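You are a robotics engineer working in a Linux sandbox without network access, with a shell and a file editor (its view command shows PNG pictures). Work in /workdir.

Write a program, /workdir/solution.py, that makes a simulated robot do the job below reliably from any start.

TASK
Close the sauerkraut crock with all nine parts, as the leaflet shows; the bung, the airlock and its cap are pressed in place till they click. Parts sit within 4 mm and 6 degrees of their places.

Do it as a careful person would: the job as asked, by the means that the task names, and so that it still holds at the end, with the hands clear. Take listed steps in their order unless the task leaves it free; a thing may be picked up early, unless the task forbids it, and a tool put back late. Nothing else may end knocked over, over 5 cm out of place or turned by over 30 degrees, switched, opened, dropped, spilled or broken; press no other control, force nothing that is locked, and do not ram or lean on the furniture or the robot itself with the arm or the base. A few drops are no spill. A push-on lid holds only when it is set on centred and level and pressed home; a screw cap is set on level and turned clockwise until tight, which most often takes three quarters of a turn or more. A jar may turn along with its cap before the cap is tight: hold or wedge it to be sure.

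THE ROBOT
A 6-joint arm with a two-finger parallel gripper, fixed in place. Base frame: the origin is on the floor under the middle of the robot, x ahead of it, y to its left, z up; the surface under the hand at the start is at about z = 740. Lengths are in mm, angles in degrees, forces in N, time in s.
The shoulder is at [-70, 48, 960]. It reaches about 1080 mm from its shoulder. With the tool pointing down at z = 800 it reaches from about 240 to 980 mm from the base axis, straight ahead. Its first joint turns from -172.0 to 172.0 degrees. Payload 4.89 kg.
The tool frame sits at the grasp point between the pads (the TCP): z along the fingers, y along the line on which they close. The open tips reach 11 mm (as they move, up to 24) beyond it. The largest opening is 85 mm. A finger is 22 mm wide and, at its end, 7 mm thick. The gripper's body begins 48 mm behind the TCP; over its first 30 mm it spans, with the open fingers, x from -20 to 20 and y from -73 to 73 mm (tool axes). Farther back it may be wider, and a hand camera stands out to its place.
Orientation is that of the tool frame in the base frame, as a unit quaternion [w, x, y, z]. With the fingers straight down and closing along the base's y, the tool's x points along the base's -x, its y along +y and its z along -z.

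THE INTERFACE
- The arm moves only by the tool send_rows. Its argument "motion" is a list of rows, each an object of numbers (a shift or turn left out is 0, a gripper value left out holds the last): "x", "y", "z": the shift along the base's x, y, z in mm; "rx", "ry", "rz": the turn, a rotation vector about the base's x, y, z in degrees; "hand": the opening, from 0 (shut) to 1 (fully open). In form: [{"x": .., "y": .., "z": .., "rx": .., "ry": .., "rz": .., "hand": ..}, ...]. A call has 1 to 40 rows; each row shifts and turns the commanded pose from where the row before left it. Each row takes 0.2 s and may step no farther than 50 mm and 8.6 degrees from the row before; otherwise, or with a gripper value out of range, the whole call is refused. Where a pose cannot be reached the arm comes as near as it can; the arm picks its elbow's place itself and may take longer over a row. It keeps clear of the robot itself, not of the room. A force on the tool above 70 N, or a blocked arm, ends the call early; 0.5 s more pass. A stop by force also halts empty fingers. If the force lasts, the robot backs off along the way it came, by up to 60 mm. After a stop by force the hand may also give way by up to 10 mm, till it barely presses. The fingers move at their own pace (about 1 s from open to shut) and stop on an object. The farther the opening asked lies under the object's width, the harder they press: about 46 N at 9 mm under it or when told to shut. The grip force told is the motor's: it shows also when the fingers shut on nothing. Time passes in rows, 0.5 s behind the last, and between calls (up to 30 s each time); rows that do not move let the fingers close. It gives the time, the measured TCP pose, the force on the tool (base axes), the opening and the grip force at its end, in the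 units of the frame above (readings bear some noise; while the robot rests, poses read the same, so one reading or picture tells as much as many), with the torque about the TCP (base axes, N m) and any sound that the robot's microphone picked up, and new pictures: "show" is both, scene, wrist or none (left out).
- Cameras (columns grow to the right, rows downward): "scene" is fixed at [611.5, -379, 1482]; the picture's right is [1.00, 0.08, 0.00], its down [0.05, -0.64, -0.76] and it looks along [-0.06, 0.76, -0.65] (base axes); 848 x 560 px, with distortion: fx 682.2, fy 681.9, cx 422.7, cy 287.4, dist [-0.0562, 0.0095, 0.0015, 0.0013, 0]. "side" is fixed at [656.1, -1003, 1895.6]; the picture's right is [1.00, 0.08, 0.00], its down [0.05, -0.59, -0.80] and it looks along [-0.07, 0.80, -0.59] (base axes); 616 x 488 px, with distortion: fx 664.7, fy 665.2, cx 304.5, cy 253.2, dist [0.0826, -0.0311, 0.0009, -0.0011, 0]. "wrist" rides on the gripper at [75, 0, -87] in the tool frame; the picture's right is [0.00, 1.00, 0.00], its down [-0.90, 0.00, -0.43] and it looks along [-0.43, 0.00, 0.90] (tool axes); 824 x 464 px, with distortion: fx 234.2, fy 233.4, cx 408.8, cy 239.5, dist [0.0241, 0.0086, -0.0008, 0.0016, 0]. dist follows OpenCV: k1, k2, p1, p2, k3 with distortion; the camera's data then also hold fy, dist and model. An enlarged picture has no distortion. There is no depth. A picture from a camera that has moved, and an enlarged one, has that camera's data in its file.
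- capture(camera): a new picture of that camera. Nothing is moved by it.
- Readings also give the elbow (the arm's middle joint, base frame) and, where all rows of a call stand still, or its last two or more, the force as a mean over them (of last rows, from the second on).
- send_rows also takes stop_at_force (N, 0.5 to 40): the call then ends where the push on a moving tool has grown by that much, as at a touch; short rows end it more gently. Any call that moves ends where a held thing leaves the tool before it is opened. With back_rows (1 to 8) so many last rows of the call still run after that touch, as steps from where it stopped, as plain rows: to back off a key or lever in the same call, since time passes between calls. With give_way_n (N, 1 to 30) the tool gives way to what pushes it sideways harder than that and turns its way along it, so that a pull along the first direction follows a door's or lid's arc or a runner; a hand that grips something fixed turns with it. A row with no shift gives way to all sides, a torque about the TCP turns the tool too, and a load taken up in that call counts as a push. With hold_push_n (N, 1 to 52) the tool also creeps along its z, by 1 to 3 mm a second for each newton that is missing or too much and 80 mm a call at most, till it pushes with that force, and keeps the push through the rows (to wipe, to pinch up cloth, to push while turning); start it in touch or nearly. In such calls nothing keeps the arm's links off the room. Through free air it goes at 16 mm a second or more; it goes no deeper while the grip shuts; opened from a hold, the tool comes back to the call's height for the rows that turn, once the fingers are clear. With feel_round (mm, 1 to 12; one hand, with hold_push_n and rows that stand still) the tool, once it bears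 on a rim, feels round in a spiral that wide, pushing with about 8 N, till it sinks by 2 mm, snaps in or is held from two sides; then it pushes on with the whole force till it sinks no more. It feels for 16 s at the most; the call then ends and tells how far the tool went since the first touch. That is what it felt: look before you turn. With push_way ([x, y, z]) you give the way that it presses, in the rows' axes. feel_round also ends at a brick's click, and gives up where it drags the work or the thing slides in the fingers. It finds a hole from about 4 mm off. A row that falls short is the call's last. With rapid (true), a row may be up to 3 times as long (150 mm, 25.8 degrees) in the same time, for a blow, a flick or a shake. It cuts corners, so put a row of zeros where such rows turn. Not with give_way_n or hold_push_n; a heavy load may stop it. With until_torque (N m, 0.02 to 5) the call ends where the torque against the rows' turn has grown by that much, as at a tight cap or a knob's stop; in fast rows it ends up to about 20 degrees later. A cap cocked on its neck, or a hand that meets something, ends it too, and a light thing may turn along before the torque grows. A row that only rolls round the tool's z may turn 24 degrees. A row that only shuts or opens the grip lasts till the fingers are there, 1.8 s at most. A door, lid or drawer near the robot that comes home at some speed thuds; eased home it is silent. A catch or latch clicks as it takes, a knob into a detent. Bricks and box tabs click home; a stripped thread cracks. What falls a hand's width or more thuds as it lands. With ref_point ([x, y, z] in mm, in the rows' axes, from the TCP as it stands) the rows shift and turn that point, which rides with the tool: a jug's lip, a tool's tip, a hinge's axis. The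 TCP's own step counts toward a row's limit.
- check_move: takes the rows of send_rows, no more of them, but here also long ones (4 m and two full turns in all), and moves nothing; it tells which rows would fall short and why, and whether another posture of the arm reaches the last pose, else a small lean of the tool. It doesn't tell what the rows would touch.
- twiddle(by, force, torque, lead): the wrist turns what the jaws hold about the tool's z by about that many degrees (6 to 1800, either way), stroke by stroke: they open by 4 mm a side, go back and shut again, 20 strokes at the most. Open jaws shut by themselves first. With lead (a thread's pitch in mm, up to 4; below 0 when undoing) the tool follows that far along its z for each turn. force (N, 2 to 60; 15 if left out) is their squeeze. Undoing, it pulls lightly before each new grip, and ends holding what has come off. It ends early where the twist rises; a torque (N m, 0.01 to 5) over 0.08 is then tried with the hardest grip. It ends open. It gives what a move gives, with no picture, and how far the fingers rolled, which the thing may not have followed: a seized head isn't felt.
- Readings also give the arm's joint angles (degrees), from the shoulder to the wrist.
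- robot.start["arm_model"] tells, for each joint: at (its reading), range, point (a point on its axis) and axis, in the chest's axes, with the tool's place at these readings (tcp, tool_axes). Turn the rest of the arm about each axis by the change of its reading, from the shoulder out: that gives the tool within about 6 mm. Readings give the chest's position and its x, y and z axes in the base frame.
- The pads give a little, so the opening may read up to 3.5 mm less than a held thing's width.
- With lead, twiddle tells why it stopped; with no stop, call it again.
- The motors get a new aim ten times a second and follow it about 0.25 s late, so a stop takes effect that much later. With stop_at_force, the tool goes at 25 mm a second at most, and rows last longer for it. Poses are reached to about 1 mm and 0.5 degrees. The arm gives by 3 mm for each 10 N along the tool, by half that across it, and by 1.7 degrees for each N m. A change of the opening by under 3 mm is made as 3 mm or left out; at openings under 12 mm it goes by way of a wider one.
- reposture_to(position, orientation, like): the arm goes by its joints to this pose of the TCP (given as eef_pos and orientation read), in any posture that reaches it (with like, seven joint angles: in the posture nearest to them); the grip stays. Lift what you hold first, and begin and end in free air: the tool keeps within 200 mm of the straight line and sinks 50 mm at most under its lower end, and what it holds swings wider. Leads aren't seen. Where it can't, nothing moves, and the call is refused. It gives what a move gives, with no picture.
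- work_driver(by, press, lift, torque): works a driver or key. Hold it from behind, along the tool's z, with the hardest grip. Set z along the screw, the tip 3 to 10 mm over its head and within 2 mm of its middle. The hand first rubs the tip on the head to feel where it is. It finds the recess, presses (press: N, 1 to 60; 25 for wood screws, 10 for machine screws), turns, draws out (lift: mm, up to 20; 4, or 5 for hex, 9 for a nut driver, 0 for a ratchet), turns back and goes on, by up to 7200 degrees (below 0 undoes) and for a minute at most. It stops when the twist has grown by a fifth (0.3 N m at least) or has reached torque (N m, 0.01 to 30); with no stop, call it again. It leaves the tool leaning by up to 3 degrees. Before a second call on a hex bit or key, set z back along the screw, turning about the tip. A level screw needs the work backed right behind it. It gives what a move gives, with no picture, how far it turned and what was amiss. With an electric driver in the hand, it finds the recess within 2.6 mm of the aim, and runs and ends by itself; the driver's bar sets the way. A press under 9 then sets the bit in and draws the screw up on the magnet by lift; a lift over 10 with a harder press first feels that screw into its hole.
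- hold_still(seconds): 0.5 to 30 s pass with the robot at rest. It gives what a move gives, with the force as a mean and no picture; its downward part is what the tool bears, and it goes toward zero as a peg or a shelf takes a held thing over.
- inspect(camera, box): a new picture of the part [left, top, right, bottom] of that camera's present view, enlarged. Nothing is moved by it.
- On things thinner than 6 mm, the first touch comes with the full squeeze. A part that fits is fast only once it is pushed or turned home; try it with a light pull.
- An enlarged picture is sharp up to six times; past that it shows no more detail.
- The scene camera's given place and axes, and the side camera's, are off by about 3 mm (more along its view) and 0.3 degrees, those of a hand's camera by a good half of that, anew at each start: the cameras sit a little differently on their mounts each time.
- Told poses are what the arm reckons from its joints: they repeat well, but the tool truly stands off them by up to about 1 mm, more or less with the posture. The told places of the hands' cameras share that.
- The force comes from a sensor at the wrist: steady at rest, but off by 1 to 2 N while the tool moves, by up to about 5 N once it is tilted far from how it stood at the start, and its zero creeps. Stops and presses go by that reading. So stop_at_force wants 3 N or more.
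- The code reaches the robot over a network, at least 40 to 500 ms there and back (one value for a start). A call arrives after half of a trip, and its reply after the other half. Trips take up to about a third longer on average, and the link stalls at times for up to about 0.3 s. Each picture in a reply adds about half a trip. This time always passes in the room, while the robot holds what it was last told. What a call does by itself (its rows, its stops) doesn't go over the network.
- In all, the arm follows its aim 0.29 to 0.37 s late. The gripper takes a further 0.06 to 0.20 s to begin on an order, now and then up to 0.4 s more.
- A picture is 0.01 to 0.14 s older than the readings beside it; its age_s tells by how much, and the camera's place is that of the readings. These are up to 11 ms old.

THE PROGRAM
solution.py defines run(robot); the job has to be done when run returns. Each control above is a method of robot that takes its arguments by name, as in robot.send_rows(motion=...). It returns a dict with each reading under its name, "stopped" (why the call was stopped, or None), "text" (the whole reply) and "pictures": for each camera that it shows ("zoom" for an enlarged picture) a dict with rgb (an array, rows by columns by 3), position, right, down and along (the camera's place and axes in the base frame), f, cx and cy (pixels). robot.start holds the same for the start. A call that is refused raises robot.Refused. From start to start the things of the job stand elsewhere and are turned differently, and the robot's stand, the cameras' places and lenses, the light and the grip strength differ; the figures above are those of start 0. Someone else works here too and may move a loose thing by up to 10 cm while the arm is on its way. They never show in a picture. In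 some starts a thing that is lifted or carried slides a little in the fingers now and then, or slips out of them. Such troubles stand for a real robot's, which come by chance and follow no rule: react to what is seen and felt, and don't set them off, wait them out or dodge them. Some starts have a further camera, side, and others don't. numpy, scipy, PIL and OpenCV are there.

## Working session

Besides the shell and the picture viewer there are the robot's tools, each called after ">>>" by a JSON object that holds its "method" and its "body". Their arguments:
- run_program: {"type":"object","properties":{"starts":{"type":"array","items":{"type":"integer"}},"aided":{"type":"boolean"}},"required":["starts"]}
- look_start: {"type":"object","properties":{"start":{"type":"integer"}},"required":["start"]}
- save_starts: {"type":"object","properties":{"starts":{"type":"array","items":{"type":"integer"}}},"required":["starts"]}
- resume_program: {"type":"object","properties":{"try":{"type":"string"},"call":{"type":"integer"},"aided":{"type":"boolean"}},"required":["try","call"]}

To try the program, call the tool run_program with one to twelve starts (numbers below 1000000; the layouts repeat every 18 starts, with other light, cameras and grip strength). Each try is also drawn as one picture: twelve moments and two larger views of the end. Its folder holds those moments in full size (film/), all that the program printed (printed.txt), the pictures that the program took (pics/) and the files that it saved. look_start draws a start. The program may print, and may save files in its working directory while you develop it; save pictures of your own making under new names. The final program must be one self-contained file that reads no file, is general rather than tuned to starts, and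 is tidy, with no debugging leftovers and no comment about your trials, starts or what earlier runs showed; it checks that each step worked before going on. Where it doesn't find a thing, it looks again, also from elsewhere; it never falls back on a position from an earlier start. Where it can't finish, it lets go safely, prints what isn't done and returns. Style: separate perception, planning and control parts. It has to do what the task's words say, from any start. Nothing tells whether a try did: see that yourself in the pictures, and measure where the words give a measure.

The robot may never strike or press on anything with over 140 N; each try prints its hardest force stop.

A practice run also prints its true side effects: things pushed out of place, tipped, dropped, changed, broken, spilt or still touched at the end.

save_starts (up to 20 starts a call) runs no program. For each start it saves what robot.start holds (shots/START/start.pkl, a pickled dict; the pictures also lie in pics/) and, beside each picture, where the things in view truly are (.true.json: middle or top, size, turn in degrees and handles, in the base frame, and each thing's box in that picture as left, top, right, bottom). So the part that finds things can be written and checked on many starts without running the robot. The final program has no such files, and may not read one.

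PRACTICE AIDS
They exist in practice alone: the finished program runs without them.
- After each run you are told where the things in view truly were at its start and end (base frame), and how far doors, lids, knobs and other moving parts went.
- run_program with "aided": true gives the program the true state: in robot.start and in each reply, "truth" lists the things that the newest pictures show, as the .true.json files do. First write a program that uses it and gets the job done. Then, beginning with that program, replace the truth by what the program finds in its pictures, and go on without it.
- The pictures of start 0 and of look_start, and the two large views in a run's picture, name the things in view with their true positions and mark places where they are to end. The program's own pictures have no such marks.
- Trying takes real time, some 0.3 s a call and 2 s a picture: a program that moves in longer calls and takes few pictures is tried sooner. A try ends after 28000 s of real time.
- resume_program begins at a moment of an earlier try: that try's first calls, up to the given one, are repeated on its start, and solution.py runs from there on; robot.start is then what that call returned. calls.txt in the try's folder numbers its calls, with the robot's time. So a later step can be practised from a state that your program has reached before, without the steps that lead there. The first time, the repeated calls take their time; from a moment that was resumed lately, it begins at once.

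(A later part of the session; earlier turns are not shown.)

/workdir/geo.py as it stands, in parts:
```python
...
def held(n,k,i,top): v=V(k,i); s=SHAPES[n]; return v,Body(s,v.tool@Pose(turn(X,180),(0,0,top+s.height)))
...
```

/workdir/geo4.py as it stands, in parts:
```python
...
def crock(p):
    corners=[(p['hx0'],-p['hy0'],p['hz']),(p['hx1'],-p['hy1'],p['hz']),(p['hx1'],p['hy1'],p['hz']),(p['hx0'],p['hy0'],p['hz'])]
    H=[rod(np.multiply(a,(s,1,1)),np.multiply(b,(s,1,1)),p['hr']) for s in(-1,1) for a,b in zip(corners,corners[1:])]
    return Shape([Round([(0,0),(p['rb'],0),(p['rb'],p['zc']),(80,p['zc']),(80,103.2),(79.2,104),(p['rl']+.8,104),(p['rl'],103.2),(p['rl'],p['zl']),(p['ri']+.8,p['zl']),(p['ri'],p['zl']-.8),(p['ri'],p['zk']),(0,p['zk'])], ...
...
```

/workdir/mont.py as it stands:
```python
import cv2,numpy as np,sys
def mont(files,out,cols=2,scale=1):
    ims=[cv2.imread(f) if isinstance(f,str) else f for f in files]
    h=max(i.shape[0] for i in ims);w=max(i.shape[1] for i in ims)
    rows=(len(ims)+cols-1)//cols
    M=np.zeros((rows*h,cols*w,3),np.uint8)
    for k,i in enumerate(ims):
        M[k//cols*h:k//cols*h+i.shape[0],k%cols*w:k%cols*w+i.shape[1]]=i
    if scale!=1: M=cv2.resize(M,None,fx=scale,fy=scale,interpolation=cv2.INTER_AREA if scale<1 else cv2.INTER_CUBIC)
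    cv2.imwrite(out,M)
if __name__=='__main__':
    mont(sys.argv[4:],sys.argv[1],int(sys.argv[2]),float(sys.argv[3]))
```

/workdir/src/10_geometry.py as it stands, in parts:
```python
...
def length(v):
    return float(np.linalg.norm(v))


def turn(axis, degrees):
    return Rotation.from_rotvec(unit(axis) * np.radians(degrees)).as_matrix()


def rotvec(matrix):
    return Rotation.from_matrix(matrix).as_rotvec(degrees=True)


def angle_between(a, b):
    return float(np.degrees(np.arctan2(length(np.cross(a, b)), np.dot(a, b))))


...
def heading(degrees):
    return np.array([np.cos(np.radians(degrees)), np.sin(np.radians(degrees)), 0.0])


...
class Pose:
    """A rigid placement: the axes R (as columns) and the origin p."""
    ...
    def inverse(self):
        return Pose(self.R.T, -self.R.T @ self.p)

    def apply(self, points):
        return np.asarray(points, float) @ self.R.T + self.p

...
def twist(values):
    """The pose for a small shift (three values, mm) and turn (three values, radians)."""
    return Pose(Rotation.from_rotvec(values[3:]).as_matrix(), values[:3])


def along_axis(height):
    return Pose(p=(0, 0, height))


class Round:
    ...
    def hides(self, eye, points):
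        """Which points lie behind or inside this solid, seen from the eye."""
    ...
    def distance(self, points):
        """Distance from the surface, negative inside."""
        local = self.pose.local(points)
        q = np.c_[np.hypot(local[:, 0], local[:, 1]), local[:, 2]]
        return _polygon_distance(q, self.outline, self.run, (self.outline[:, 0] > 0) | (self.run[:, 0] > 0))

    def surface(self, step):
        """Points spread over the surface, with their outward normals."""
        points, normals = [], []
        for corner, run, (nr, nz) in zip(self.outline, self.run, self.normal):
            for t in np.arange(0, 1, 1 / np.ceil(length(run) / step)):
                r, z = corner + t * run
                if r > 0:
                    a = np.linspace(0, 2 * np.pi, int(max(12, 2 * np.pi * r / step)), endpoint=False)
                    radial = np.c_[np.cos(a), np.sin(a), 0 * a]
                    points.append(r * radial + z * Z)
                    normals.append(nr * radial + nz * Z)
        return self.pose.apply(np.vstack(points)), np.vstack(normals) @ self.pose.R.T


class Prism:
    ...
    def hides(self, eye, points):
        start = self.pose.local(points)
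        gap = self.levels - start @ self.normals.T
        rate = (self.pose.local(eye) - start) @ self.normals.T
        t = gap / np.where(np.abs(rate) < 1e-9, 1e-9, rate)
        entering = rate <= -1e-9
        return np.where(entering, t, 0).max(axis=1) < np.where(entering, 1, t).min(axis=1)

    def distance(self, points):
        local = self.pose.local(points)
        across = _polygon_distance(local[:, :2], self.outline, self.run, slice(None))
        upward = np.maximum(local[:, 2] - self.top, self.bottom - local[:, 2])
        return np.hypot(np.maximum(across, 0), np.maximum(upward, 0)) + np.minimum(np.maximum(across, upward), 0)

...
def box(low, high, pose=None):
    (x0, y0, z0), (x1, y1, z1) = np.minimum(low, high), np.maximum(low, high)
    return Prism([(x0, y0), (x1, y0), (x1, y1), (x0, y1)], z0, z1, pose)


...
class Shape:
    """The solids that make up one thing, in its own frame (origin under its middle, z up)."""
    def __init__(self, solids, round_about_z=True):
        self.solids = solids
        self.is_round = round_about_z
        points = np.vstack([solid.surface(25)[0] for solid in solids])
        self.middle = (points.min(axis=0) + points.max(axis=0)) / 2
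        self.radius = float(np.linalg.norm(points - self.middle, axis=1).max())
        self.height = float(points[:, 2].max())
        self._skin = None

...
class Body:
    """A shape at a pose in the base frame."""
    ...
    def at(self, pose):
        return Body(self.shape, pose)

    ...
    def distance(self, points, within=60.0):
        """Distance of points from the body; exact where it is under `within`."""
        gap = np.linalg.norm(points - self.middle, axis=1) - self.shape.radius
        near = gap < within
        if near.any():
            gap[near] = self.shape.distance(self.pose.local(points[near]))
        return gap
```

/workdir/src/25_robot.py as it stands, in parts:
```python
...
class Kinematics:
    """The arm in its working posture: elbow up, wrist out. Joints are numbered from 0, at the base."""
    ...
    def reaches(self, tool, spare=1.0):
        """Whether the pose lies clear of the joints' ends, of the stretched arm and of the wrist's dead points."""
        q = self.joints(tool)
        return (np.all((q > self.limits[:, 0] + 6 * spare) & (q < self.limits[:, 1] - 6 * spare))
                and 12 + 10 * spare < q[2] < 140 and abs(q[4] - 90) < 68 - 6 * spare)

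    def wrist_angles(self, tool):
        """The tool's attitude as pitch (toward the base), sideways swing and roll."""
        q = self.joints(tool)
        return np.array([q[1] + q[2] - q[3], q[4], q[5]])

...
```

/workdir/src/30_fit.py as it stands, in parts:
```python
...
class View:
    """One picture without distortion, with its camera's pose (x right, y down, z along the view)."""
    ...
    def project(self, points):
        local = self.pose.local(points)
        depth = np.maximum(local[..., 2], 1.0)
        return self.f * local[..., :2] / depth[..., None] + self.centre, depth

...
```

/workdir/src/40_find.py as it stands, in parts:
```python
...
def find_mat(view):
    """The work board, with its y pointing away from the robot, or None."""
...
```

```bash
cd /workdir && cat > src/28_world.py <<'E'
# ======================================================================================
# What is known about the table
# ======================================================================================

TABLE_HEIGHT = 740.0


class Trouble(Exception):
    """A step didn't go as planned; a new look and a new try may mend it."""


def kind_of(name):
    return name.split()[0]


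class World:
    """Fixed things, loose things (the crock and its parts), and which parts are in the crock."""

    def __init__(self):
        self.fixed = {"table": Body(Shape([box((-2000, -2000, -300), (2000, 2000, 0))]), along_axis(TABLE_HEIGHT))}
        self.loose = {}
        self.seated = []

    def bodies(self, *without):
        return [body for name, body in {**self.fixed, **self.loose}.items() if name not in without]

    def shift_crock(self, change):
        """Move the crock together with all that sits in it."""
        for name in ("crock", *self.seated):
            self.loose[name] = self.loose[name].at(change @ self.loose[name].pose)

    def ground(self, point):
        """The height of the mat or the table under a point."""
        mat = self.fixed["mat"]
        probe = np.array([[point[0], point[1], mat.middle[2]]])
        return mat.pose.p[2] + MAT_HEIGHT * (mat.distance(probe)[0] < 0)


E
sed -i '/^TABLE_HEIGHT = 740.0$/,+2d' src/40_find.py
cat > src/50_plan.py <<'E'
# ======================================================================================
# Planning
# ======================================================================================

CARRY_ROOM = 18.0
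SIGHT = turn(Y, -15) @ Z


def between(start, goal, share):
    return Pose(twist(np.r_[0, 0, 0, np.radians(rotvec(goal.R @ start.R.T)) * share]).R @ start.R,
                start.p + share * (goal.p - start.p))


def cheapest(options, extra_cost):
    """The best (cost, item) of options, given as (least cost, item); extra_cost is asked as seldom as possible."""
    best = (math.inf, None)
    for cost, item in sorted(options, key=lambda option: option[0]):
        if cost >= best[0]:
            break
        total = cost + extra_cost(item)
        if total < best[0]:
            best = (total, item)
    return best


class Planner:
    """Chooses tool poses and paths that are within reach and clear of things."""

    def __init__(self, world, kinematics):
        self.world, self.kinematics = world, kinematics

    def room(self, tool, opening, obstacles, held=None, enough=25.0):
        """The least spare distance from the arm, and from what it holds, to the obstacles."""
        points, need = self.kinematics.points(tool, opening)
        if held is not None:
            points = np.vstack([points, tool.apply(held.points)])
            need = np.r_[need, np.zeros(len(points) - len(need))]
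        return min(enough, *(float(np.min(body.distance(points, need + enough) - need)) for body in obstacles))

    def route(self, start, goal, opening, obstacles, held=None):
        """The lowest clear path between two tool poses. `held` is a body in the tool's frame."""
        angles = [self.kinematics.wrist_angles(pose) for pose in (start, goal)]
        ends = [(pose.p, self.room(pose, opening, obstacles, held)) for pose in (start, goal)]

        def is_clear(pose):
            need = min(CARRY_ROOM, *(room - 2 + 0.12 * length(pose.p - end) for end, room in ends))
            return self.kinematics.reaches(pose, 0.3) and self.room(pose, opening, obstacles, held) >= need

        count = int(max(length(goal.p - start.p) / 35, np.abs(angles[1] - angles[0]).max() / 6)) + 1
        shares = np.linspace(0, 1, count + 1)
        for height in np.arange(min(start.p[2], goal.p[2]), TABLE_HEIGHT + 480, 25):
            for ramp in (1e-6, 0.2):
                path = []
                for share in shares[1:-1] if ramp > 0.1 else shares:
                    position = start.p + share * (goal.p - start.p)
                    position[2] += max(0, height - position[2]) * min(1, max(min(share, 1 - share), 1e-6) / ramp)
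                    path.append(self.kinematics.pose(position, angles[0] + share * (angles[1] - angles[0])))
                path = [start, *path, goal]
                path = [between(a, b, share) for a, b in zip(path, path[1:])
                        for share in np.linspace(0, 1, int(length(b.p - a.p) / 40) + 2)[1:]]
                if all(is_clear(pose) for pose in path):
                    return path
        raise Trouble("no clear way for the arm")

    def viewpoint(self, target, distance, now, taste=lambda tool: 0.0, hiders=()):
        """A tool pose from which the wrist camera has a free view of a point."""
        joints = self.kinematics.joints(now)
        options = []
        for lean, way in [(0, 0), *itertools.product((15, 30, 45, 60), range(0, 360, 30))]:
            for spin in range(0, 360, 30):
                axes = turn(heading(way), lean) @ turn(Z, spin) @ FINGERS_DOWN
                tool = Pose(axes, target - axes @ (distance * SIGHT + CAMERA_PLACE))
                if self.kinematics.reaches(tool):
                    travel = np.abs(self.kinematics.joints(tool) - joints).max()
                    options.append((lean / 30 + travel / 200 + taste(tool), tool))

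        def extra_cost(tool):
            if self.room(tool, FULL_OPENING, self.world.bodies()) < CARRY_ROOM:
                return math.inf
            return 3.0 * any(body.hides(tool.apply(CAMERA_PLACE), target[None])[0] for body in hiders)

        tool = cheapest(options, extra_cost)[1]
        if tool is None:
            raise Trouble("no place to look from")
        return tool


E
python3 - <<'E'
s=open('/workdir/src/10_geometry.py').read()
s=s.replace('''        """Distance of points from the body; exact where it is under `within`."""
        gap = np.linalg.norm(points - self.middle, axis=1) - self.shape.radius
        near = gap < within
        if near.any():
            gap[near] = self.shape.distance(self.pose.local(points[near]))
        return gap
''','''        """Distance of points from the body; exact where it is under `within`."""
        local = self.pose.local(points)
        gap = np.max(np.abs(local - self.shape.middle) - self.shape.size / 2 - 3, axis=1)
        near = gap < within
        if near.any():
            gap[near] = self.shape.distance(local[near])
        return gap
''')
s=s.replace('''        self.middle = (points.min(axis=0) + points.max(axis=0)) / 2
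''','''        self.middle = (points.min(axis=0) + points.max(axis=0)) / 2
        self.size = np.ptp(points, axis=0)
''')
s=s.replace("points = np.vstack([solid.surface(25)[0] for solid in solids])","points = np.vstack([solid.hull() for solid in solids])")
s=s.replace('''    def surface(self, step):
        """Points spread over the surface, with their outward normals."""
''','''    def hull(self):
        ways = np.array([heading(a) for a in range(0, 360, 30)])
        return self.pose.apply(np.vstack([r * ways + z * Z for r, z in self.outline]))

    def surface(self, step):
        """Points spread over the surface, with their outward normals."""
''')
s=s.replace('''    def surface(self, step):
        points, normals = [], []
        middle =''','''    def hull(self):
        return self.pose.apply([(x, y, z) for x, y in self.outline for z in (self.bottom, self.top)])

    def surface(self, step):
        points, normals = [], []
        middle =''')
open('/workdir/src/10_geometry.py','w').write(s)
E
cat > src/60_control.py <<'E'
# ======================================================================================
# Control
# ======================================================================================

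class Arm:
    """Sends moves to the robot and keeps its latest readings."""

    def __init__(self, robot):
        self.robot = robot
        self.clicks = 0
        self._note(robot.start)

    def _note(self, reply):
        w, x, y, z = reply["orientation"]
        self.tool = Pose(Rotation.from_quat([x, y, z, w]).as_matrix(), reply["eef_pos"])
        self.opening = reply["grip_width"]
        self.force = np.array(reply.get("mean force", reply["ft_force"]))
        self.stopped = reply["stopped"] or next((key for key in reply if key.startswith("out of reach")), None)
        self.clicks += "click" in reply["text"].lower()

    def _send(self, rows, **options):
        for first in range(0, len(rows), 40):
            self._note(self.robot.send_rows(motion=rows[first:first + 40], **options))
            if self.stopped:
                return False
        return True

    def _rows(self, poses, pace):
        rows, last = [], self.tool
        for pose in poses:
            shift, spin = pose.p - last.p, rotvec(pose.R @ last.R.T)
            count = math.ceil(max(length(shift) / pace, length(spin) / min(8.0, pace / 3), 1e-6))
            rows += [dict(zip(("x", "y", "z", "rx", "ry", "rz"), (np.r_[shift, spin] / count).tolist()))] * count
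            last = pose
        return rows

    def move(self, poses, pace=45.0, rest=3):
        """Move through free air, by `pace` mm a row at most."""
        if not self._send(self._rows(poses, pace) + [{"x": 0}] * rest):
            raise Trouble(self.stopped)

    def set_opening(self, opening, rest=1):
        self._send([{"hand": float(np.clip(opening / FULL_OPENING, 0, 1))}] + [{"x": 0}] * rest)


E
cat > src/45_eyes.py <<'E'
# ======================================================================================
# Perception: taking pictures
# ======================================================================================

class Eyes:
    """Takes enlarged pictures, and knows how the cameras sit on their mounts."""

    def __init__(self, robot, arm, kinematics):
        self.robot, self.arm, self.kinematics = robot, arm, kinematics
        self.whole = {camera: View(camera, robot.start["pictures"][camera]) for camera in ("scene", "wrist")}
        self.wrist_in_tool = arm.tool.inverse() @ self.whole["wrist"].told
        self.mounts = {"scene": Pose(), "wrist": Pose()}

    def picture(self, camera, points=None):
        """A picture that is just wide enough to show the points, or all that the camera sees."""
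        whole = self.whole[camera]
        size = np.array(whole.rgb.shape[1::-1])
        low, high = np.zeros(2), size
        if points is not None:
            if camera == "wrist":
                whole.pose = self.arm.tool @ self.wrist_in_tool
            pixels = whole.project(points)[0]
            low, high = np.clip(pixels.min(axis=0) - 3, 0, size - 24), np.clip(pixels.max(axis=0) + 3, 24, size)
            spare = np.maximum(size / 6 - (high - low), 0) / 2
            low, high = np.maximum(low - spare, 0), np.minimum(high + spare, size)
        reply = self.robot.inspect(camera=camera, box=[int(round(value)) for value in (*low, *high)])
        blockers = self.kinematics.bodies(self.arm.tool, self.arm.opening)[:1 if camera == "wrist" else None]
        return View(camera, reply["pictures"]["zoom"], self.mounts[camera], blockers)


E
cat > build.py <<'E'
"""python3 build.py [extra files...]  -> solution.py = src/*.py + extras (dev hooks)"""
import glob,sys
txt=''.join(open(f).read().rstrip('\n')+'\n\n\n' for f in sorted(glob.glob('/workdir/src/*.py'))+sys.argv[1:]).rstrip('\n')+'\n'
open('/workdir/solution.py','w').write(txt); compile(txt,'solution.py','exec'); print(len(txt.splitlines()),'lines')
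E
cat > x_collect.py <<'E'
import pickle
def run(robot):
    arm=Arm(robot); K=Kinematics(robot.start); eyes=Eyes(robot,arm,K); world=World(); plan=Planner(world,K); log=[]
    raw=robot.inspect
    def pic(tag,cam,pts=None):
        v=eyes.picture(cam,pts); T=v.told
        log.append(dict(tag=tag,cam=cam,tool=(arm.tool.R,arm.tool.p),w=arm.opening,pic=dict(rgb=v.rgb,f=v.f,cx=v.centre[0],cy=v.centre[1],position=T.p,right=T.R[:,0],down=T.R[:,1],along=T.R[:,2]))); return v
    mat=world.fixed['mat']=find_mat(pic('first','scene'))
    world.fixed['keep']=Body(Shape([box((-700,-350,0),(700,150,130)),box((-450,150,0),(100,350,290))]),mat.pose)
    truth=[]
    for u in (-270,0,270):
        target=mat.pose.apply((u,-50,12))
        goal=plan.viewpoint(target,470,arm.tool,lambda t:3*(1-abs(t.R[:,1]@mat.pose.R[:,0]))+angle_between(t.R@SIGHT,-Z)/40)
        arm.move(plan.route(arm.tool,goal,85,world.bodies()))
        print(goal.p,rotvec(goal.R@FINGERS_DOWN.T),arm.tool.p-goal.p,K.joints(goal))
        pic('over','wrist',mat.pose.apply([(u+a,b,12) for a in (-330,330) for b in (-290,190)]))
        if u==0: pic('pads','wrist',arm.tool.apply([(x,y,z) for x in (-14,14) for y in (-58,58) for z in (-28,14)]))
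        pic('scene','scene',mat.pose.apply([(a,b,c) for a in (-560,620) for b in (-330,260) for c in (0,150)]))
        truth.append(robot.capture(camera='wrist').get('truth'))
    pickle.dump(dict(log=log,truth=truth,truth0=robot.start.get('truth'),start={k:v for k,v in robot.start.items() if k!='pictures'}),open('log.pkl','wb'))
E
python3 build.py x_collect.py
```

```text
953 lines
```

>>> {"method": "run_program", "body": {"starts": [0], "aided": true}}

```text
start 0: the program ran to its end; ended at 13 s after 14 calls; force stops 0; side effects: none; picture: runs/006_start0/film.png
truly, at the start (base frame, mm): sauerkraut crock middle [521.0, 354.0, 800.0], turned -143.0 degrees; press plate middle [515.0, 699.0, 770.0], turned -45.0 degrees; half-moon weight middle [603.0, 550.0, 769.0], turned -11.0 degrees; half-moon weight middle [391.0, 814.0, 769.0], turned 80.0 degrees; crock seal middle [348.0, 595.0, 757.0], turned -172.0 degrees; crock lid middle [948.0, 345.0, 770.0], turned -25.0 degrees; airlock float middle [658.0, 289.0, 769.0], turned -153.0 degrees; rubber bung middle [852.0, 128.0, 752.0], turned -116.0 degrees; airlock middle [702.0, 332.0, 770.0], turned 140.0 degrees; airlock cap middle [740.0, 153.0, 752.0], turned -73.0 degrees
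truly, at the end (base frame, mm): sauerkraut crock middle [521.0, 354.0, 800.0], turned -143.0 degrees; press plate middle [515.0, 699.0, 770.0], turned -45.0 degrees; half-moon weight middle [603.0, 550.0, 769.0], turned -11.0 degrees; half-moon weight middle [391.0, 814.0, 769.0], turned 80.0 degrees; crock seal middle [348.0, 595.0, 757.0], turned -172.0 degrees; crock lid middle [948.0, 345.0, 770.0], turned -25.0 degrees; airlock float middle [658.0, 289.0, 769.0], turned -153.0 degrees; rubber bung middle [852.0, 128.0, 752.0], turned -116.0 degrees; airlock middle [702.0, 332.0, 770.0], turned 140.0 degrees; airlock cap middle [740.0, 153.0, 752.0], turned -73.0 degrees
[ 350.0260267   637.04245311 1118.38513836] [ 0.  0. 30.] [-0.2260267  -0.54245311 -0.08513836] [54.47523162 27.42283277 59.19766689 86.62049966 90.         24.47523162]
[ 541.381279    446.56104347 1118.38513836] [ 0.  0. 30.] [-0.481279    0.33895653  0.11486164] [31.06800977 20.79494922 68.76087451 89.55582372 90.          1.06800977]
[ 732.7365313   256.07963384 1118.38513836] [ 0.  0. 30.] [ 0.1634687  -0.17963384 -0.08513836] [ 10.10686294  30.68660616  54.21099891  84.89760507  90.
 -19.89313706]
```

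```bash
cd /workdir && sed -i 's/            for spin in range(0, 360, 30):\n                axes/X/' src/50_plan.py && python3 - <<'E'
s=open('/workdir/src/50_plan.py').read()
s=s.replace("for spin in range(0, 360, 30):\n                axes","for spin in range(0, 360, 15):\n                axes")
open('/workdir/src/50_plan.py','w').write(s)
E
python3 build.py x_collect.py; python3 - <<'E'
import pickle
from mont import mont
D=pickle.load(open('runs/006_start0/log.pkl','rb'))
print([(l['tag'],l['pic']['f']) for l in D['log']])
mont([D['log'][i]['pic']['rgb'][:,:,::-1] for i in (1,3,6,4,5,7)],'v/a.png',3,.63)
E
```

```text
953 lines
[('first', 660.6), ('over', 342.0), ('scene', 749.1), ('over', 344.2), ('pads', 567.7), ('scene', 749.1), ('over', 342.0), ('scene', 749.1)]
```

View /workdir/v/a.png

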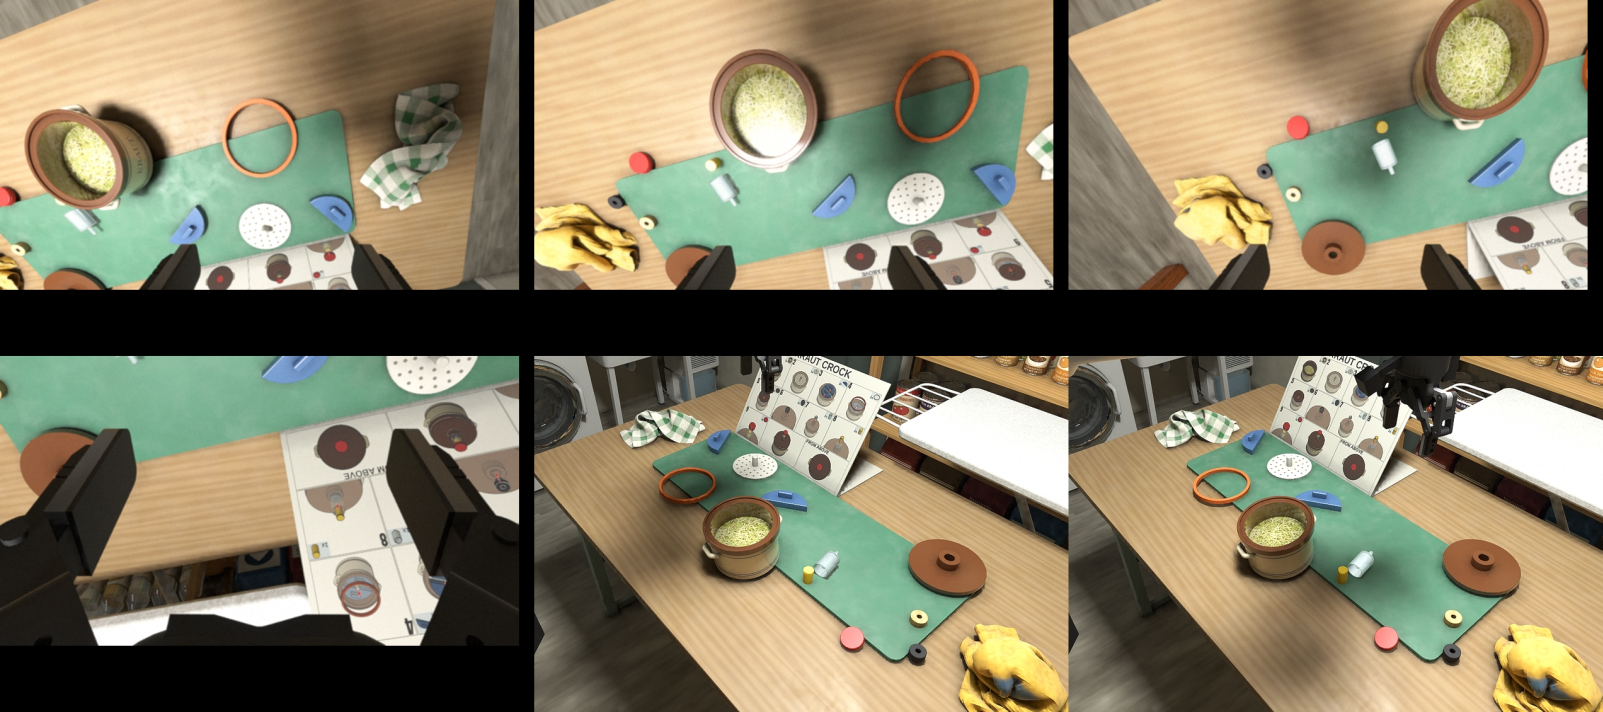

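>>> {"method": "run_program", "body": {"starts": [1,2,3,4,5,6,7,8,9,10,11,12], "aided": true}}

```text
start 1: the program ran to its end; ended at 15 s after 14 calls; force stops 0; side effects: none; picture: runs/007_start1/film.png
truly, at the start (base frame, mm): sauerkraut crock middle [523.0, 523.0, 804.0], turned -45.0 degrees; press plate middle [444.0, 699.0, 770.0], turned -45.0 degrees; half-moon weight middle [379.0, 481.0, 769.0], turned -55.0 degrees; half-moon weight middle [366.0, 826.0, 769.0], turned -45.0 degrees; crock seal middle [218.0, 653.0, 757.0], turned -122.0 degrees; crock lid middle [775.0, 468.0, 770.0], turned -126.0 degrees; airlock float middle [597.0, 219.0, 757.0], turned 94.0 degrees; rubber bung middle [768.0, 153.0, 764.0], turned 113.0 degrees; airlock middle [683.0, 219.0, 770.0], turned -139.0 degrees; airlock cap middle [637.0, 265.0, 758.0], turned 166.0 degrees; yellow t-shirt middle [925.0, 81.0, 772.0], its own corners (two of the hem, then the upper outer ends) [[984.0, 28.0, 741.0], [927.0, 73.0, 741.0], [959.0, 185.0, 741.0], [909.0, -12.0, 741.0]], the middle of its top edge [881.0, 156.0, 745.0], 20% lying open
truly, at the end (base frame, mm): sauerkraut crock middle [523.0, 523.0, 804.0], turned -45.0 degrees; press plate middle [444.0, 699.0, 770.0], turned -45.0 degrees; half-moon weight middle [379.0, 481.0, 769.0], turned -55.0 degrees; half-moon weight middle [366.0, 826.0, 769.0], turned -45.0 degrees; crock seal middle [218.0, 653.0, 757.0], turned -122.0 degrees; crock lid middle [775.0, 468.0, 770.0], turned -126.0 degrees; airlock float middle [597.0, 219.0, 757.0], turned 94.0 degrees; rubber bung middle [768.0, 153.0, 764.0], turned 113.0 degrees; airlock middle [683.0, 219.0, 770.0], turned -139.0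 degrees; airlock cap middle [637.0, 265.0, 758.0], turned 166.0 degrees
[ 292.18667355  627.20170466 1118.38513836] [ 0.  0. 45.] [ 0.51332645 -0.70170466 -0.68513836] [58.13449931 22.60068754 66.25066706 88.8513546  90.         13.13449931]
[ 484.9047386   438.09922609 1118.38513836] [ 0.  0. 45.] [ 0.0952614  -0.29922609  0.21486164] [ 33.19715382  14.10611712  77.64307077  91.74918789  90.
 -11.80284618]
[ 677.62280365  248.99674751 1118.38513836] [ 0.  0. 45.] [0.37719635 0.20325249 0.01486164] [ 10.34935869  22.16108922  66.87178311  89.03287232  90.
 -34.65064131]

start 2: the program ran to its end; ended at 13 s after 14 calls; force stops 0; side effects: none; picture: runs/007_start2/film.png
truly, at the start (base frame, mm): sauerkraut crock middle [417.0, 559.0, 804.0], turned -45.0 degrees; press plate middle [338.0, 734.0, 770.0], turned -45.0 degrees; half-moon weight middle [264.0, 446.0, 763.0], turned 29.0 degrees; half-moon weight middle [260.0, 861.0, 769.0], turned -45.0 degrees; crock seal middle [166.0, 746.0, 757.0], turned -45.0 degrees; crock lid middle [691.0, 431.0, 770.0], turned -106.0 degrees; airlock float middle [483.0, 243.0, 757.0], turned 15.0 degrees; rubber bung middle [661.0, 149.0, 754.0], turned -139.0 degrees; airlock middle [568.0, 345.0, 770.0], turned -66.0 degrees; airlock cap middle [594.0, 188.0, 758.0], turned 20.0 degrees
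truly, at the end (base frame, mm): sauerkraut crock middle [417.0, 559.0, 804.0], turned -45.0 degrees; press plate middle [338.0, 734.0, 770.0], turned -45.0 degrees; half-moon weight middle [264.0, 446.0, 763.0], turned 29.0 degrees; half-moon weight middle [260.0, 861.0, 769.0], turned -45.0 degrees; crock seal middle [166.0, 746.0, 757.0], turned -45.0 degrees; crock lid middle [691.0, 431.0, 770.0], turned -106.0 degrees; airlock float middle [483.0, 243.0, 757.0], turned 15.0 degrees; rubber bung middle [661.0, 149.0, 754.0], turned -139.0 degrees; airlock middle [568.0, 345.0, 770.0], turned -66.0 degrees; airlock cap middle [594.0, 188.0, 758.0], turned 20.0 degrees
[ 183.79589317  669.04320784 1118.38513836] [ 0.  0. 45.] [ 0.50410683  0.45679216 -0.48513836] [68.16401247 24.37232226 63.6525594  88.02488166 90.         23.16401247]
[ 374.14400362  477.55535744 1118.38513836] [ 0.  0. 45.] [-0.84400362 -0.35535744  0.21486164] [43.11125192  8.69409136 84.15517469 92.84926604 90.         -1.88874808]
[ 564.49211406  286.06750705 1118.38513836] [ 0.  0. 45.] [ 0.10788594 -0.26750705  0.51486164] [ 16.20229354   9.85612606  82.78982079  92.64594684  90.
 -28.79770646]

start 3: the program ran to its end; ended at 17 s after 14 calls; force stops 0; side effects: none; picture: runs/007_start3/film.png
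truly, at the start (base frame, mm): sauerkraut crock middle [597.0, 550.0, 804.0], turned 87.0 degrees; press plate middle [515.0, 769.0, 770.0], turned -45.0 degrees; half-moon weight middle [363.0, 550.0, 762.0], turned -134.0 degrees; half-moon weight middle [437.0, 897.0, 769.0], turned -45.0 degrees; crock seal middle [343.0, 781.0, 757.0], turned -45.0 degrees; crock lid middle [896.0, 373.0, 770.0], turned -67.0 degrees; airlock float middle [687.0, 391.0, 769.0], turned -106.0 degrees; rubber bung middle [819.0, 262.0, 764.0], turned 139.0 degrees; airlock middle [763.0, 126.0, 758.0], turned 67.0 degrees; airlock cap middle [622.0, 303.0, 746.0], turned 33.0 degrees
truly, at the end (base frame, mm): sauerkraut crock middle [597.0, 550.0, 804.0], turned 87.0 degrees; press plate middle [515.0, 769.0, 770.0], turned -45.0 degrees; half-moon weight middle [363.0, 550.0, 762.0], turned -134.0 degrees; half-moon weight middle [437.0, 897.0, 769.0], turned -45.0 degrees; crock seal middle [343.0, 781.0, 757.0], turned -45.0 degrees; crock lid middle [896.0, 373.0, 770.0], turned -67.0 degrees; airlock float middle [687.0, 391.0, 769.0], turned -106.0 degrees; rubber bung middle [819.0, 262.0, 764.0], turned 139.0 degrees; airlock middle [763.0, 126.0, 758.0], turned 67.0 degrees; airlock cap middle [622.0, 303.0, 746.0], turned 33.0 degrees
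[ 358.73021938  704.55966936 1118.38513836] [ 0.  0. 45.] [ 0.16978062 -0.35966936 -1.48513836] [56.94416018 39.08554725 40.53084725 79.6163945  90.         11.94416018]
[ 548.45737553  512.45655585 1118.38513836] [ 0.  0. 45.] [-0.15737553 -0.05655585  1.01486164] [35.46666838 28.7158274  57.21635823 85.93218563 90.         -9.53333162]
[ 738.18453169  320.35344235 1118.38513836] [ 0.  0. 45.] [-0.18453169 -0.45344235 -0.08513836] [ 14.99408493  36.05948523  45.58446737  81.6439526   90.
 -30.00591507]

start 4: the program ran to its end; ended at 19 s after 14 calls; force stops 0; side effects: none; picture: runs/007_start4/film.png
truly, at the start (base frame, mm): sauerkraut crock middle [459.0, 271.0, 800.0], turned 58.0 degrees; press plate middle [556.0, 476.0, 770.0], turned 68.0 degrees; half-moon weight middle [375.0, 450.0, 769.0], turned 131.0 degrees; half-moon weight middle [401.0, 720.0, 769.0], turned -45.0 degrees; crock seal middle [307.0, 605.0, 757.0], turned -45.0 degrees; crock lid middle [761.0, 342.0, 770.0], turned 167.0 degrees; airlock float middle [672.0, 214.0, 769.0], turned -109.0 degrees; rubber bung middle [706.0, 33.0, 752.0], turned 41.0 degrees; airlock middle [688.0, 102.0, 770.0], turned -88.0 degrees; airlock cap middle [791.0, 44.0, 758.0], turned 73.0 degrees
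truly, at the end (base frame, mm): sauerkraut crock middle [459.0, 271.0, 800.0], turned 58.0 degrees; press plate middle [556.0, 476.0, 770.0], turned 68.0 degrees; half-moon weight middle [375.0, 450.0, 769.0], turned 131.0 degrees; half-moon weight middle [401.0, 720.0, 769.0], turned -45.0 degrees; crock seal middle [307.0, 605.0, 757.0], turned -45.0 degrees; crock lid middle [761.0, 342.0, 770.0], turned 167.0 degrees; airlock float middle [672.0, 214.0, 769.0], turned -109.0 degrees; rubber bung middle [706.0, 33.0, 752.0], turned 41.0 degrees; airlock middle [688.0, 102.0, 770.0], turned -88.0 degrees; airlock cap middle [791.0, 44.0, 758.0], turned 73.0 degrees
[ 309.34367976  521.39385821 1118.38513836] [ 0.  0. 45.] [ 0.85632024  0.60614179 -1.08513836] [51.04114399  9.5619107  83.17586253 92.73777323 90.          6.04114399]
[ 499.43878617  329.65484152 1118.38513836] [ 0.  0. 45.] [ 0.06121383  0.54515848 -0.18513836] [ 22.76698038   5.58030905  87.72682993  93.30713898  90.
 -22.23301962]
[ 689.53389258  137.91582484 1118.38513836] [ 0.  0. 45.] [ 0.36610742 -0.41582484  0.41486164] [  0.36464519  18.98400725  71.23741967  90.22142692  90.
 -44.63535481]

start 5: the program ran to its end; ended at 16 s after 14 calls; force stops 0; side effects: none; picture: runs/007_start5/film.png
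truly, at the start (base frame, mm): sauerkraut crock middle [531.0, 473.0, 804.0], turned -29.0 degrees; press plate middle [479.0, 734.0, 770.0], turned -45.0 degrees; half-moon weight middle [384.0, 617.0, 769.0], turned -45.0 degrees; half-moon weight middle [401.0, 861.0, 769.0], turned -45.0 degrees; crock seal middle [307.0, 746.0, 757.0], turned -45.0 degrees; crock lid middle [871.0, 449.0, 770.0], turned -16.0 degrees; airlock float middle [667.0, 191.0, 757.0], turned -13.0 degrees; rubber bung middle [644.0, 255.0, 752.0], turned -147.0 degrees; airlock middle [707.0, 350.0, 770.0], turned 5.0 degrees; airlock cap middle [616.0, 111.0, 746.0], turned 23.0 degrees
truly, at the end (base frame, mm): sauerkraut crock middle [531.0, 473.0, 804.0], turned -29.0 degrees; press plate middle [479.0, 734.0, 770.0], turned -45.0 degrees; half-moon weight middle [384.0, 617.0, 769.0], turned -45.0 degrees; half-moon weight middle [401.0, 861.0, 769.0], turned -45.0 degrees; crock seal middle [307.0, 746.0, 757.0], turned -45.0 degrees; crock lid middle [871.0, 449.0, 770.0], turned -16.0 degrees; airlock float middle [667.0, 191.0, 757.0], turned -13.0 degrees; rubber bung middle [644.0, 255.0, 752.0], turned -147.0 degrees; airlock middle [707.0, 350.0, 770.0], turned 5.0 degrees; airlock cap middle [616.0, 111.0, 746.0], turned 23.0 degrees
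[ 317.68312005  662.25286169 1118.38513836] [ 0.  0. 45.] [0.31687995 0.34713831 0.61486164] [57.85847935 29.14325458 56.59092238 85.73417695 90.         12.85847935]
[ 508.53425715  471.26636095 1118.38513836] [ 0.  0. 45.] [ 0.26574285  0.63363905 -0.38513836] [ 34.5199266   19.90458492  69.98632971  89.89091463  90.
 -10.4800734 ]
[ 699.38539425  280.2798602  1118.38513836] [ 0.  0. 45.] [ 0.01460575 -0.7798602  -0.38513836] [ 12.59817022  27.13466047  59.62864368  86.76330415  90.
 -32.40182978]

start 6: the program ran to its end; ended at 13 s after 14 calls; force stops 0; side effects: none; picture: runs/007_start6/film.png
truly, at the start (base frame, mm): sauerkraut crock middle [558.0, 443.0, 804.0], turned -45.0 degrees; press plate middle [479.0, 663.0, 770.0], turned -45.0 degrees; half-moon weight middle [486.0, 282.0, 761.0], turned 98.0 degrees; half-moon weight middle [401.0, 791.0, 769.0], turned -45.0 degrees; crock seal middle [307.0, 675.0, 757.0], turned -45.0 degrees; crock lid middle [891.0, 379.0, 768.0], turned -54.0 degrees; airlock float middle [696.0, 311.0, 769.0], turned 86.0 degrees; rubber bung middle [651.0, 279.0, 764.0], turned -97.0 degrees; airlock middle [528.0, 209.0, 758.0], turned -5.0 degrees; airlock cap middle [675.0, 46.0, 746.0], turned -3.0 degrees; green work board middle [580.0, 467.0, 754.0], turned -45.0 degrees
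truly, at the end (base frame, mm): sauerkraut crock middle [558.0, 443.0, 804.0], turned -45.0 degrees; press plate middle [479.0, 663.0, 770.0], turned -45.0 degrees; half-moon weight middle [486.0, 282.0, 761.0], turned 98.0 degrees; half-moon weight middle [401.0, 791.0, 769.0], turned -45.0 degrees; crock seal middle [307.0, 675.0, 757.0], turned -45.0 degrees; crock lid middle [891.0, 379.0, 768.0], turned -54.0 degrees; airlock float middle [696.0, 311.0, 769.0], turned 86.0 degrees; rubber bung middle [651.0, 279.0, 764.0], turned -97.0 degrees; airlock middle [528.0, 209.0, 758.0], turned -5.0 degrees; airlock cap middle [675.0, 46.0, 746.0], turned -3.0 degrees
[ 315.99344029  590.43835583 1118.38513836] [ 0.  0. 45.] [ 0.00655971 -0.93835583  0.01486164] [54.54189248 18.86727601 71.38589767 90.25317369 90.          9.54189248]
[ 507.23559732  399.84339952 1118.38513836] [ 0.  0. 45.] [-0.43559732  1.05660048  0.41486164] [ 28.89086303  12.64080297  79.44512382  92.08592678  90.
 -16.10913697]
[ 698.47775436  209.2484432  1118.38513836] [ 0.  0. 45.] [ 0.52224564 -0.5484432  -0.48513836] [  6.64142722  23.06421409  65.5607643   88.6249784   90.
 -38.35857278]

start 7: the program ran to its end; ended at 13 s after 14 calls; force stops 0; side effects: none; picture: runs/007_start7/film.png
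truly, at the start (base frame, mm): sauerkraut crock middle [446.0, 391.0, 803.0], turned 131.0 degrees; press plate middle [539.0, 567.0, 770.0], turned 69.0 degrees; half-moon weight middle [346.0, 581.0, 769.0], turned 46.0 degrees; half-moon weight middle [331.0, 861.0, 769.0], turned -45.0 degrees; crock seal middle [237.0, 746.0, 757.0], turned -45.0 degrees; crock lid middle [803.0, 421.0, 770.0], turned -70.0 degrees; airlock float middle [605.0, 200.0, 757.0], turned -175.0 degrees; rubber bung middle [631.0, 261.0, 764.0], turned 116.0 degrees; airlock middle [657.0, 355.0, 770.0], turned 150.0 degrees; airlock cap middle [492.0, 221.0, 746.0], turned -55.0 degrees
truly, at the end (base frame, mm): sauerkraut crock middle [446.0, 391.0, 803.0], turned 131.0 degrees; press plate middle [539.0, 567.0, 770.0], turned 69.0 degrees; half-moon weight middle [346.0, 581.0, 769.0], turned 46.0 degrees; half-moon weight middle [331.0, 861.0, 769.0], turned -45.0 degrees; crock seal middle [237.0, 746.0, 757.0], turned -45.0 degrees; crock lid middle [803.0, 421.0, 770.0], turned -70.0 degrees; airlock float middle [605.0, 200.0, 757.0], turned -175.0 degrees; rubber bung middle [631.0, 261.0, 764.0], turned 116.0 degrees; airlock middle [657.0, 355.0, 770.0], turned 150.0 degrees; airlock cap middle [492.0, 221.0, 746.0], turned -55.0 degrees
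[ 248.3508244   664.6494577  1118.38513836] [ 0.  0. 45.] [-0.0508244  -0.1494577  -0.58513836] [62.98104936 25.96247658 61.40555569 87.36803227 90.         17.98104936]
[ 439.54719427  474.00856979 1118.38513836] [ 0.  0. 45.] [0.25280573 0.29143021 0.51486164] [38.55189955 13.6761715  78.20077455 91.87694605 90.         -6.44810045]
[ 630.74356415  283.36768187 1118.38513836] [ 0.  0. 45.] [-0.04356415 -0.36768187 -0.58513836] [ 14.25224488  17.96056721  72.65018977  90.61075698  90.
 -30.74775512]

start 8: the program ran to its end; ended at 15 s after 14 calls; force stops 0; side effects: none; picture: runs/007_start8/film.png
truly, at the start (base frame, mm): sauerkraut crock middle [505.0, 315.0, 802.0], turned 35.0 degrees; press plate middle [515.0, 628.0, 770.0], turned -45.0 degrees; half-moon weight middle [357.0, 419.0, 762.0], turned 28.0 degrees; half-moon weight middle [437.0, 755.0, 769.0], turned -45.0 degrees; crock seal middle [343.0, 640.0, 757.0], turned -45.0 degrees; crock lid middle [846.0, 357.0, 770.0], turned -16.0 degrees; airlock float middle [898.0, 101.0, 757.0], turned -44.0 degrees; rubber bung middle [681.0, 223.0, 764.0], turned -18.0 degrees; airlock middle [867.0, 58.0, 758.0], turned -33.0 degrees; airlock cap middle [643.0, 78.0, 746.0], turned -170.0 degrees
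truly, at the end (base frame, mm): sauerkraut crock middle [505.0, 315.0, 802.0], turned 35.0 degrees; press plate middle [515.0, 628.0, 770.0], turned -45.0 degrees; half-moon weight middle [357.0, 419.0, 762.0], turned 28.0 degrees; half-moon weight middle [437.0, 755.0, 769.0], turned -45.0 degrees; crock seal middle [343.0, 640.0, 757.0], turned -45.0 degrees; crock lid middle [846.0, 357.0, 770.0], turned -16.0 degrees; airlock float middle [898.0, 101.0, 757.0], turned -44.0 degrees; rubber bung middle [681.0, 223.0, 764.0], turned -18.0 degrees; airlock middle [867.0, 58.0, 758.0], turned -33.0 degrees; airlock cap middle [643.0, 78.0, 746.0], turned -170.0 degrees
[ 359.50701907  548.86191466 1118.38513836] [ 0.  0. 45.] [-0.90701907  0.53808534  0.11486164] [48.99539101 16.23733331 74.87610058 91.11343389 90.          3.99539101]
[ 550.11308936  357.63083463 1118.38513836] [ 0.  0. 45.] [0.58691064 0.16916537 0.71486164] [ 23.35272064  13.60953165  78.23768044  91.84721209  90.
 -21.64727936]
[ 740.71915966  166.39975461 1118.38513836] [ 0.  0. 45.] [ 0.28084034 -0.79975461 -0.58513836] [  2.71044412  27.5574111   58.98480558  86.54221668  90.
 -42.28955588]

start 9: the program ran to its end; ended at 16 s after 14 calls; force stops 0; side effects: none; picture: runs/007_start9/film.png
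truly, at the start (base frame, mm): sauerkraut crock middle [639.0, 424.0, 804.0], turned -139.0 degrees; press plate middle [550.0, 734.0, 770.0], turned -45.0 degrees; half-moon weight middle [441.0, 540.0, 768.0], turned -125.0 degrees; half-moon weight middle [472.0, 861.0, 769.0], turned -45.0 degrees; crock seal middle [378.0, 746.0, 757.0], turned -45.0 degrees; crock lid middle [815.0, 539.0, 770.0], turned -45.0 degrees; airlock float middle [832.0, 133.0, 757.0], turned 147.0 degrees; rubber bung middle [706.0, 237.0, 752.0], turned 97.0 degrees; airlock middle [867.0, 183.0, 770.0], turned -118.0 degrees; airlock cap middle [780.0, 195.0, 754.0], turned 162.0 degrees
truly, at the end (base frame, mm): sauerkraut crock middle [639.0, 424.0, 804.0], turned -139.0 degrees; press plate middle [550.0, 734.0, 770.0], turned -45.0 degrees; half-moon weight middle [441.0, 540.0, 768.0], turned -125.0 degrees; half-moon weight middle [472.0, 861.0, 769.0], turned -45.0 degrees; crock seal middle [378.0, 746.0, 757.0], turned -45.0 degrees; crock lid middle [815.0, 539.0, 770.0], turned -45.0 degrees; airlock float middle [832.0, 133.0, 757.0], turned 147.0 degrees; rubber bung middle [706.0, 237.0, 752.0], turned 97.0 degrees; airlock middle [867.0, 183.0, 770.0], turned -118.0 degrees; airlock cap middle [780.0, 195.0, 754.0], turned 162.0 degrees
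[ 388.60262167  663.00634987 1118.38513836] [ 0.  0. 45.] [ 0.49737833  0.49365013 -0.98513836] [53.23508718 34.1850224  48.66118505 82.84620746 90.          8.23508718]
[ 580.17548309  472.74379768 1118.38513836] [ 0.  0. 45.] [0.02451691 0.05620232 0.51486164] [ 31.30642572  27.86727921  58.52347371  86.39075292  90.
 -13.69357428]
[ 771.74834452  282.48124549 1118.38513836] [ 0.  0. 45.] [-1.04834452 -0.18124549 -0.18513836] [ 11.59259753  39.1116737   40.50943103  79.62110474  90.
 -33.40740247]

start 10: the program ran to its end; ended at 18 s after 14 calls; force stops 0; side effects: none; picture: runs/007_start10/film.png
truly, at the start (base frame, mm): sauerkraut crock middle [573.0, 499.0, 804.0], turned 65.0 degrees; press plate middle [515.0, 769.0, 770.0], turned -45.0 degrees; half-moon weight middle [419.0, 653.0, 769.0], turned -45.0 degrees; half-moon weight middle [437.0, 897.0, 769.0], turned -45.0 degrees; crock seal middle [343.0, 781.0, 757.0], turned -45.0 degrees; crock lid middle [896.0, 516.0, 768.0], turned -82.0 degrees; airlock float middle [728.0, 222.0, 757.0], turned -114.0 degrees; rubber bung middle [819.0, 242.0, 764.0], turned -145.0 degrees; airlock middle [640.0, 316.0, 758.0], turned -147.0 degrees; airlock cap middle [785.0, 300.0, 758.0], turned 61.0 degrees
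truly, at the end (base frame, mm): sauerkraut crock middle [573.0, 499.0, 804.0], turned 65.0 degrees; press plate middle [515.0, 769.0, 770.0], turned -45.0 degrees; half-moon weight middle [419.0, 653.0, 769.0], turned -45.0 degrees; half-moon weight middle [437.0, 897.0, 769.0], turned -45.0 degrees; crock seal middle [343.0, 781.0, 757.0], turned -45.0 degrees; crock lid middle [896.0, 516.0, 768.0], turned -82.0 degrees; airlock float middle [728.0, 222.0, 757.0], turned -114.0 degrees; rubber bung middle [819.0, 242.0, 764.0], turned -145.0 degrees; airlock middle [640.0, 316.0, 758.0], turned -147.0 degrees; airlock cap middle [785.0, 300.0, 758.0], turned 61.0 degrees
[ 349.05929167  708.39753065 1118.38513836] [ 0.  0. 45.] [0.34070833 0.40246935 0.21486164] [57.70644396 39.00201349 40.65569462 79.65770811 90.         12.70644396]
[ 539.7863301   517.28709972 1118.38513836] [ 0.  0. 45.] [0.1136699  0.01290028 0.91486164] [36.19112389 28.29384275 57.83979189 86.13363464 90.         -8.80887611]
[ 730.51336854  326.17666879 1118.38513836] [ 0.  0. 45.] [-0.41336854 -0.07666879  0.11486164] [ 15.57208498  35.21668523  46.9481068   82.16479202  90.
 -29.42791502]

start 11: the program ran to its end; ended at 16 s after 14 calls; force stops 0; side effects: none; picture: runs/007_start11/film.png
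truly, at the start (base frame, mm): sauerkraut crock middle [410.0, 388.0, 804.0], turned -52.0 degrees; press plate middle [373.0, 699.0, 770.0], turned -45.0 degrees; half-moon weight middle [234.0, 511.0, 765.0], turned 76.0 degrees; half-moon weight middle [295.0, 826.0, 769.0], turned -45.0 degrees; crock seal middle [155.0, 665.0, 757.0], turned -33.0 degrees; crock lid middle [729.0, 475.0, 768.0], turned 110.0 degrees; airlock float middle [502.0, 214.0, 757.0], turned -174.0 degrees; rubber bung middle [588.0, 332.0, 764.0], turned -83.0 degrees; airlock middle [707.0, 231.0, 772.0], turned 131.0 degrees; airlock cap middle [680.0, 127.0, 758.0], turned 128.0 degrees; green work board middle [474.0, 502.0, 754.0], turned -45.0 degrees; crock leaflet middle [509.0, 806.0, 873.0], turned -45.0 degrees
truly, at the end (base frame, mm): sauerkraut crock middle [410.0, 388.0, 804.0], turned -52.0 degrees; press plate middle [373.0, 699.0, 770.0], turned -45.0 degrees; half-moon weight middle [234.0, 511.0, 765.0], turned 76.0 degrees; half-moon weight middle [295.0, 826.0, 769.0], turned -45.0 degrees; crock seal middle [155.0, 665.0, 757.0], turned -33.0 degrees; crock lid middle [729.0, 475.0, 768.0], turned 110.0 degrees; airlock float middle [502.0, 214.0, 757.0], turned -174.0 degrees; rubber bung middle [588.0, 332.0, 764.0], turned -83.0 degrees; airlock middle [707.0, 231.0, 772.0], turned 131.0 degrees; airlock cap middle [680.0, 127.0, 758.0], turned 128.0 degrees
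[ 216.42120741  619.96909431 1118.38513836] [ 0.  0. 45.] [ 0.07879259  0.03090569 -0.18513836] [63.75838516 18.2867326  72.16368337 90.45041597 90.         18.75838516]
[ 407.97387564  429.68621202 1118.38513836] [ 0.  0. 45.] [-0.57387564 -0.18621202  0.21486164] [36.99241665  6.09706069 87.14116753 93.23822823 90.         -8.00758335]
[ 599.52654387  239.40332972 1118.38513836] [ 0.  0. 45.] [-0.02654387 -0.40332972  0.41486164] [ 10.82240911  11.28943692  81.0970778   92.38651471  90.
 -34.17759089]

start 12: the program ran to its end; ended at 13 s after 14 calls; force stops 0; side effects: none; picture: runs/007_start12/film.png
truly, at the start (base frame, mm): sauerkraut crock middle [585.0, 293.0, 801.0], turned 116.0 degrees; press plate middle [550.0, 663.0, 770.0], turned -45.0 degrees; half-moon weight middle [463.0, 425.0, 765.0], turned -153.0 degrees; half-moon weight middle [472.0, 791.0, 769.0], turned -45.0 degrees; crock seal middle [301.0, 613.0, 757.0], turned 142.0 degrees; crock lid middle [853.0, 393.0, 770.0], turned -133.0 degrees; airlock float middle [903.0, 95.0, 750.0], turned -134.0 degrees; rubber bung middle [742.0, 122.0, 752.0], turned -132.0 degrees; airlock middle [868.0, 196.0, 770.0], turned -34.0 degrees; airlock cap middle [812.0, 94.0, 754.0], turned -78.0 degrees; green work board middle [650.0, 467.0, 754.0], turned -45.0 degrees
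truly, at the end (base frame, mm): sauerkraut crock middle [585.0, 293.0, 801.0], turned 116.0 degrees; press plate middle [550.0, 663.0, 770.0], turned -45.0 degrees; half-moon weight middle [463.0, 425.0, 765.0], turned -153.0 degrees; half-moon weight middle [472.0, 791.0, 769.0], turned -45.0 degrees; crock seal middle [301.0, 613.0, 757.0], turned 142.0 degrees; crock lid middle [853.0, 393.0, 770.0], turned -133.0 degrees; airlock float middle [903.0, 95.0, 750.0], turned -134.0 degrees; rubber bung middle [742.0, 122.0, 752.0], turned -132.0 degrees; airlock middle [868.0, 196.0, 770.0], turned -34.0 degrees; airlock cap middle [812.0, 94.0, 754.0], turned -78.0 degrees
[ 387.65204168  588.89931209 1118.38513836] [ 0.  0. 45.] [ 0.04795832 -0.19931209 -0.58513836] [49.43889634 23.37299779 65.13255497 88.50555276 90.          4.43889634]
[ 579.94092415  399.36043566 1118.38513836] [ 0.  0. 45.] [-0.04092415 -0.56043566  0.31486164] [ 25.72717967  20.63688483  68.98032249  89.61720731  90.
 -19.27282033]
[ 772.22980662  209.82155923 1118.38513836] [ 0.  0. 45.] [-0.42980662  0.47844077  0.71486164] [  6.00851701  34.64889541  47.91607165  82.56496706  90.
 -38.99148299]
```

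```bash
cd /workdir && sed -i '/print(goal.p/d' x_collect.py && python3 build.py x_collect.py
```

```text
952 lines
```

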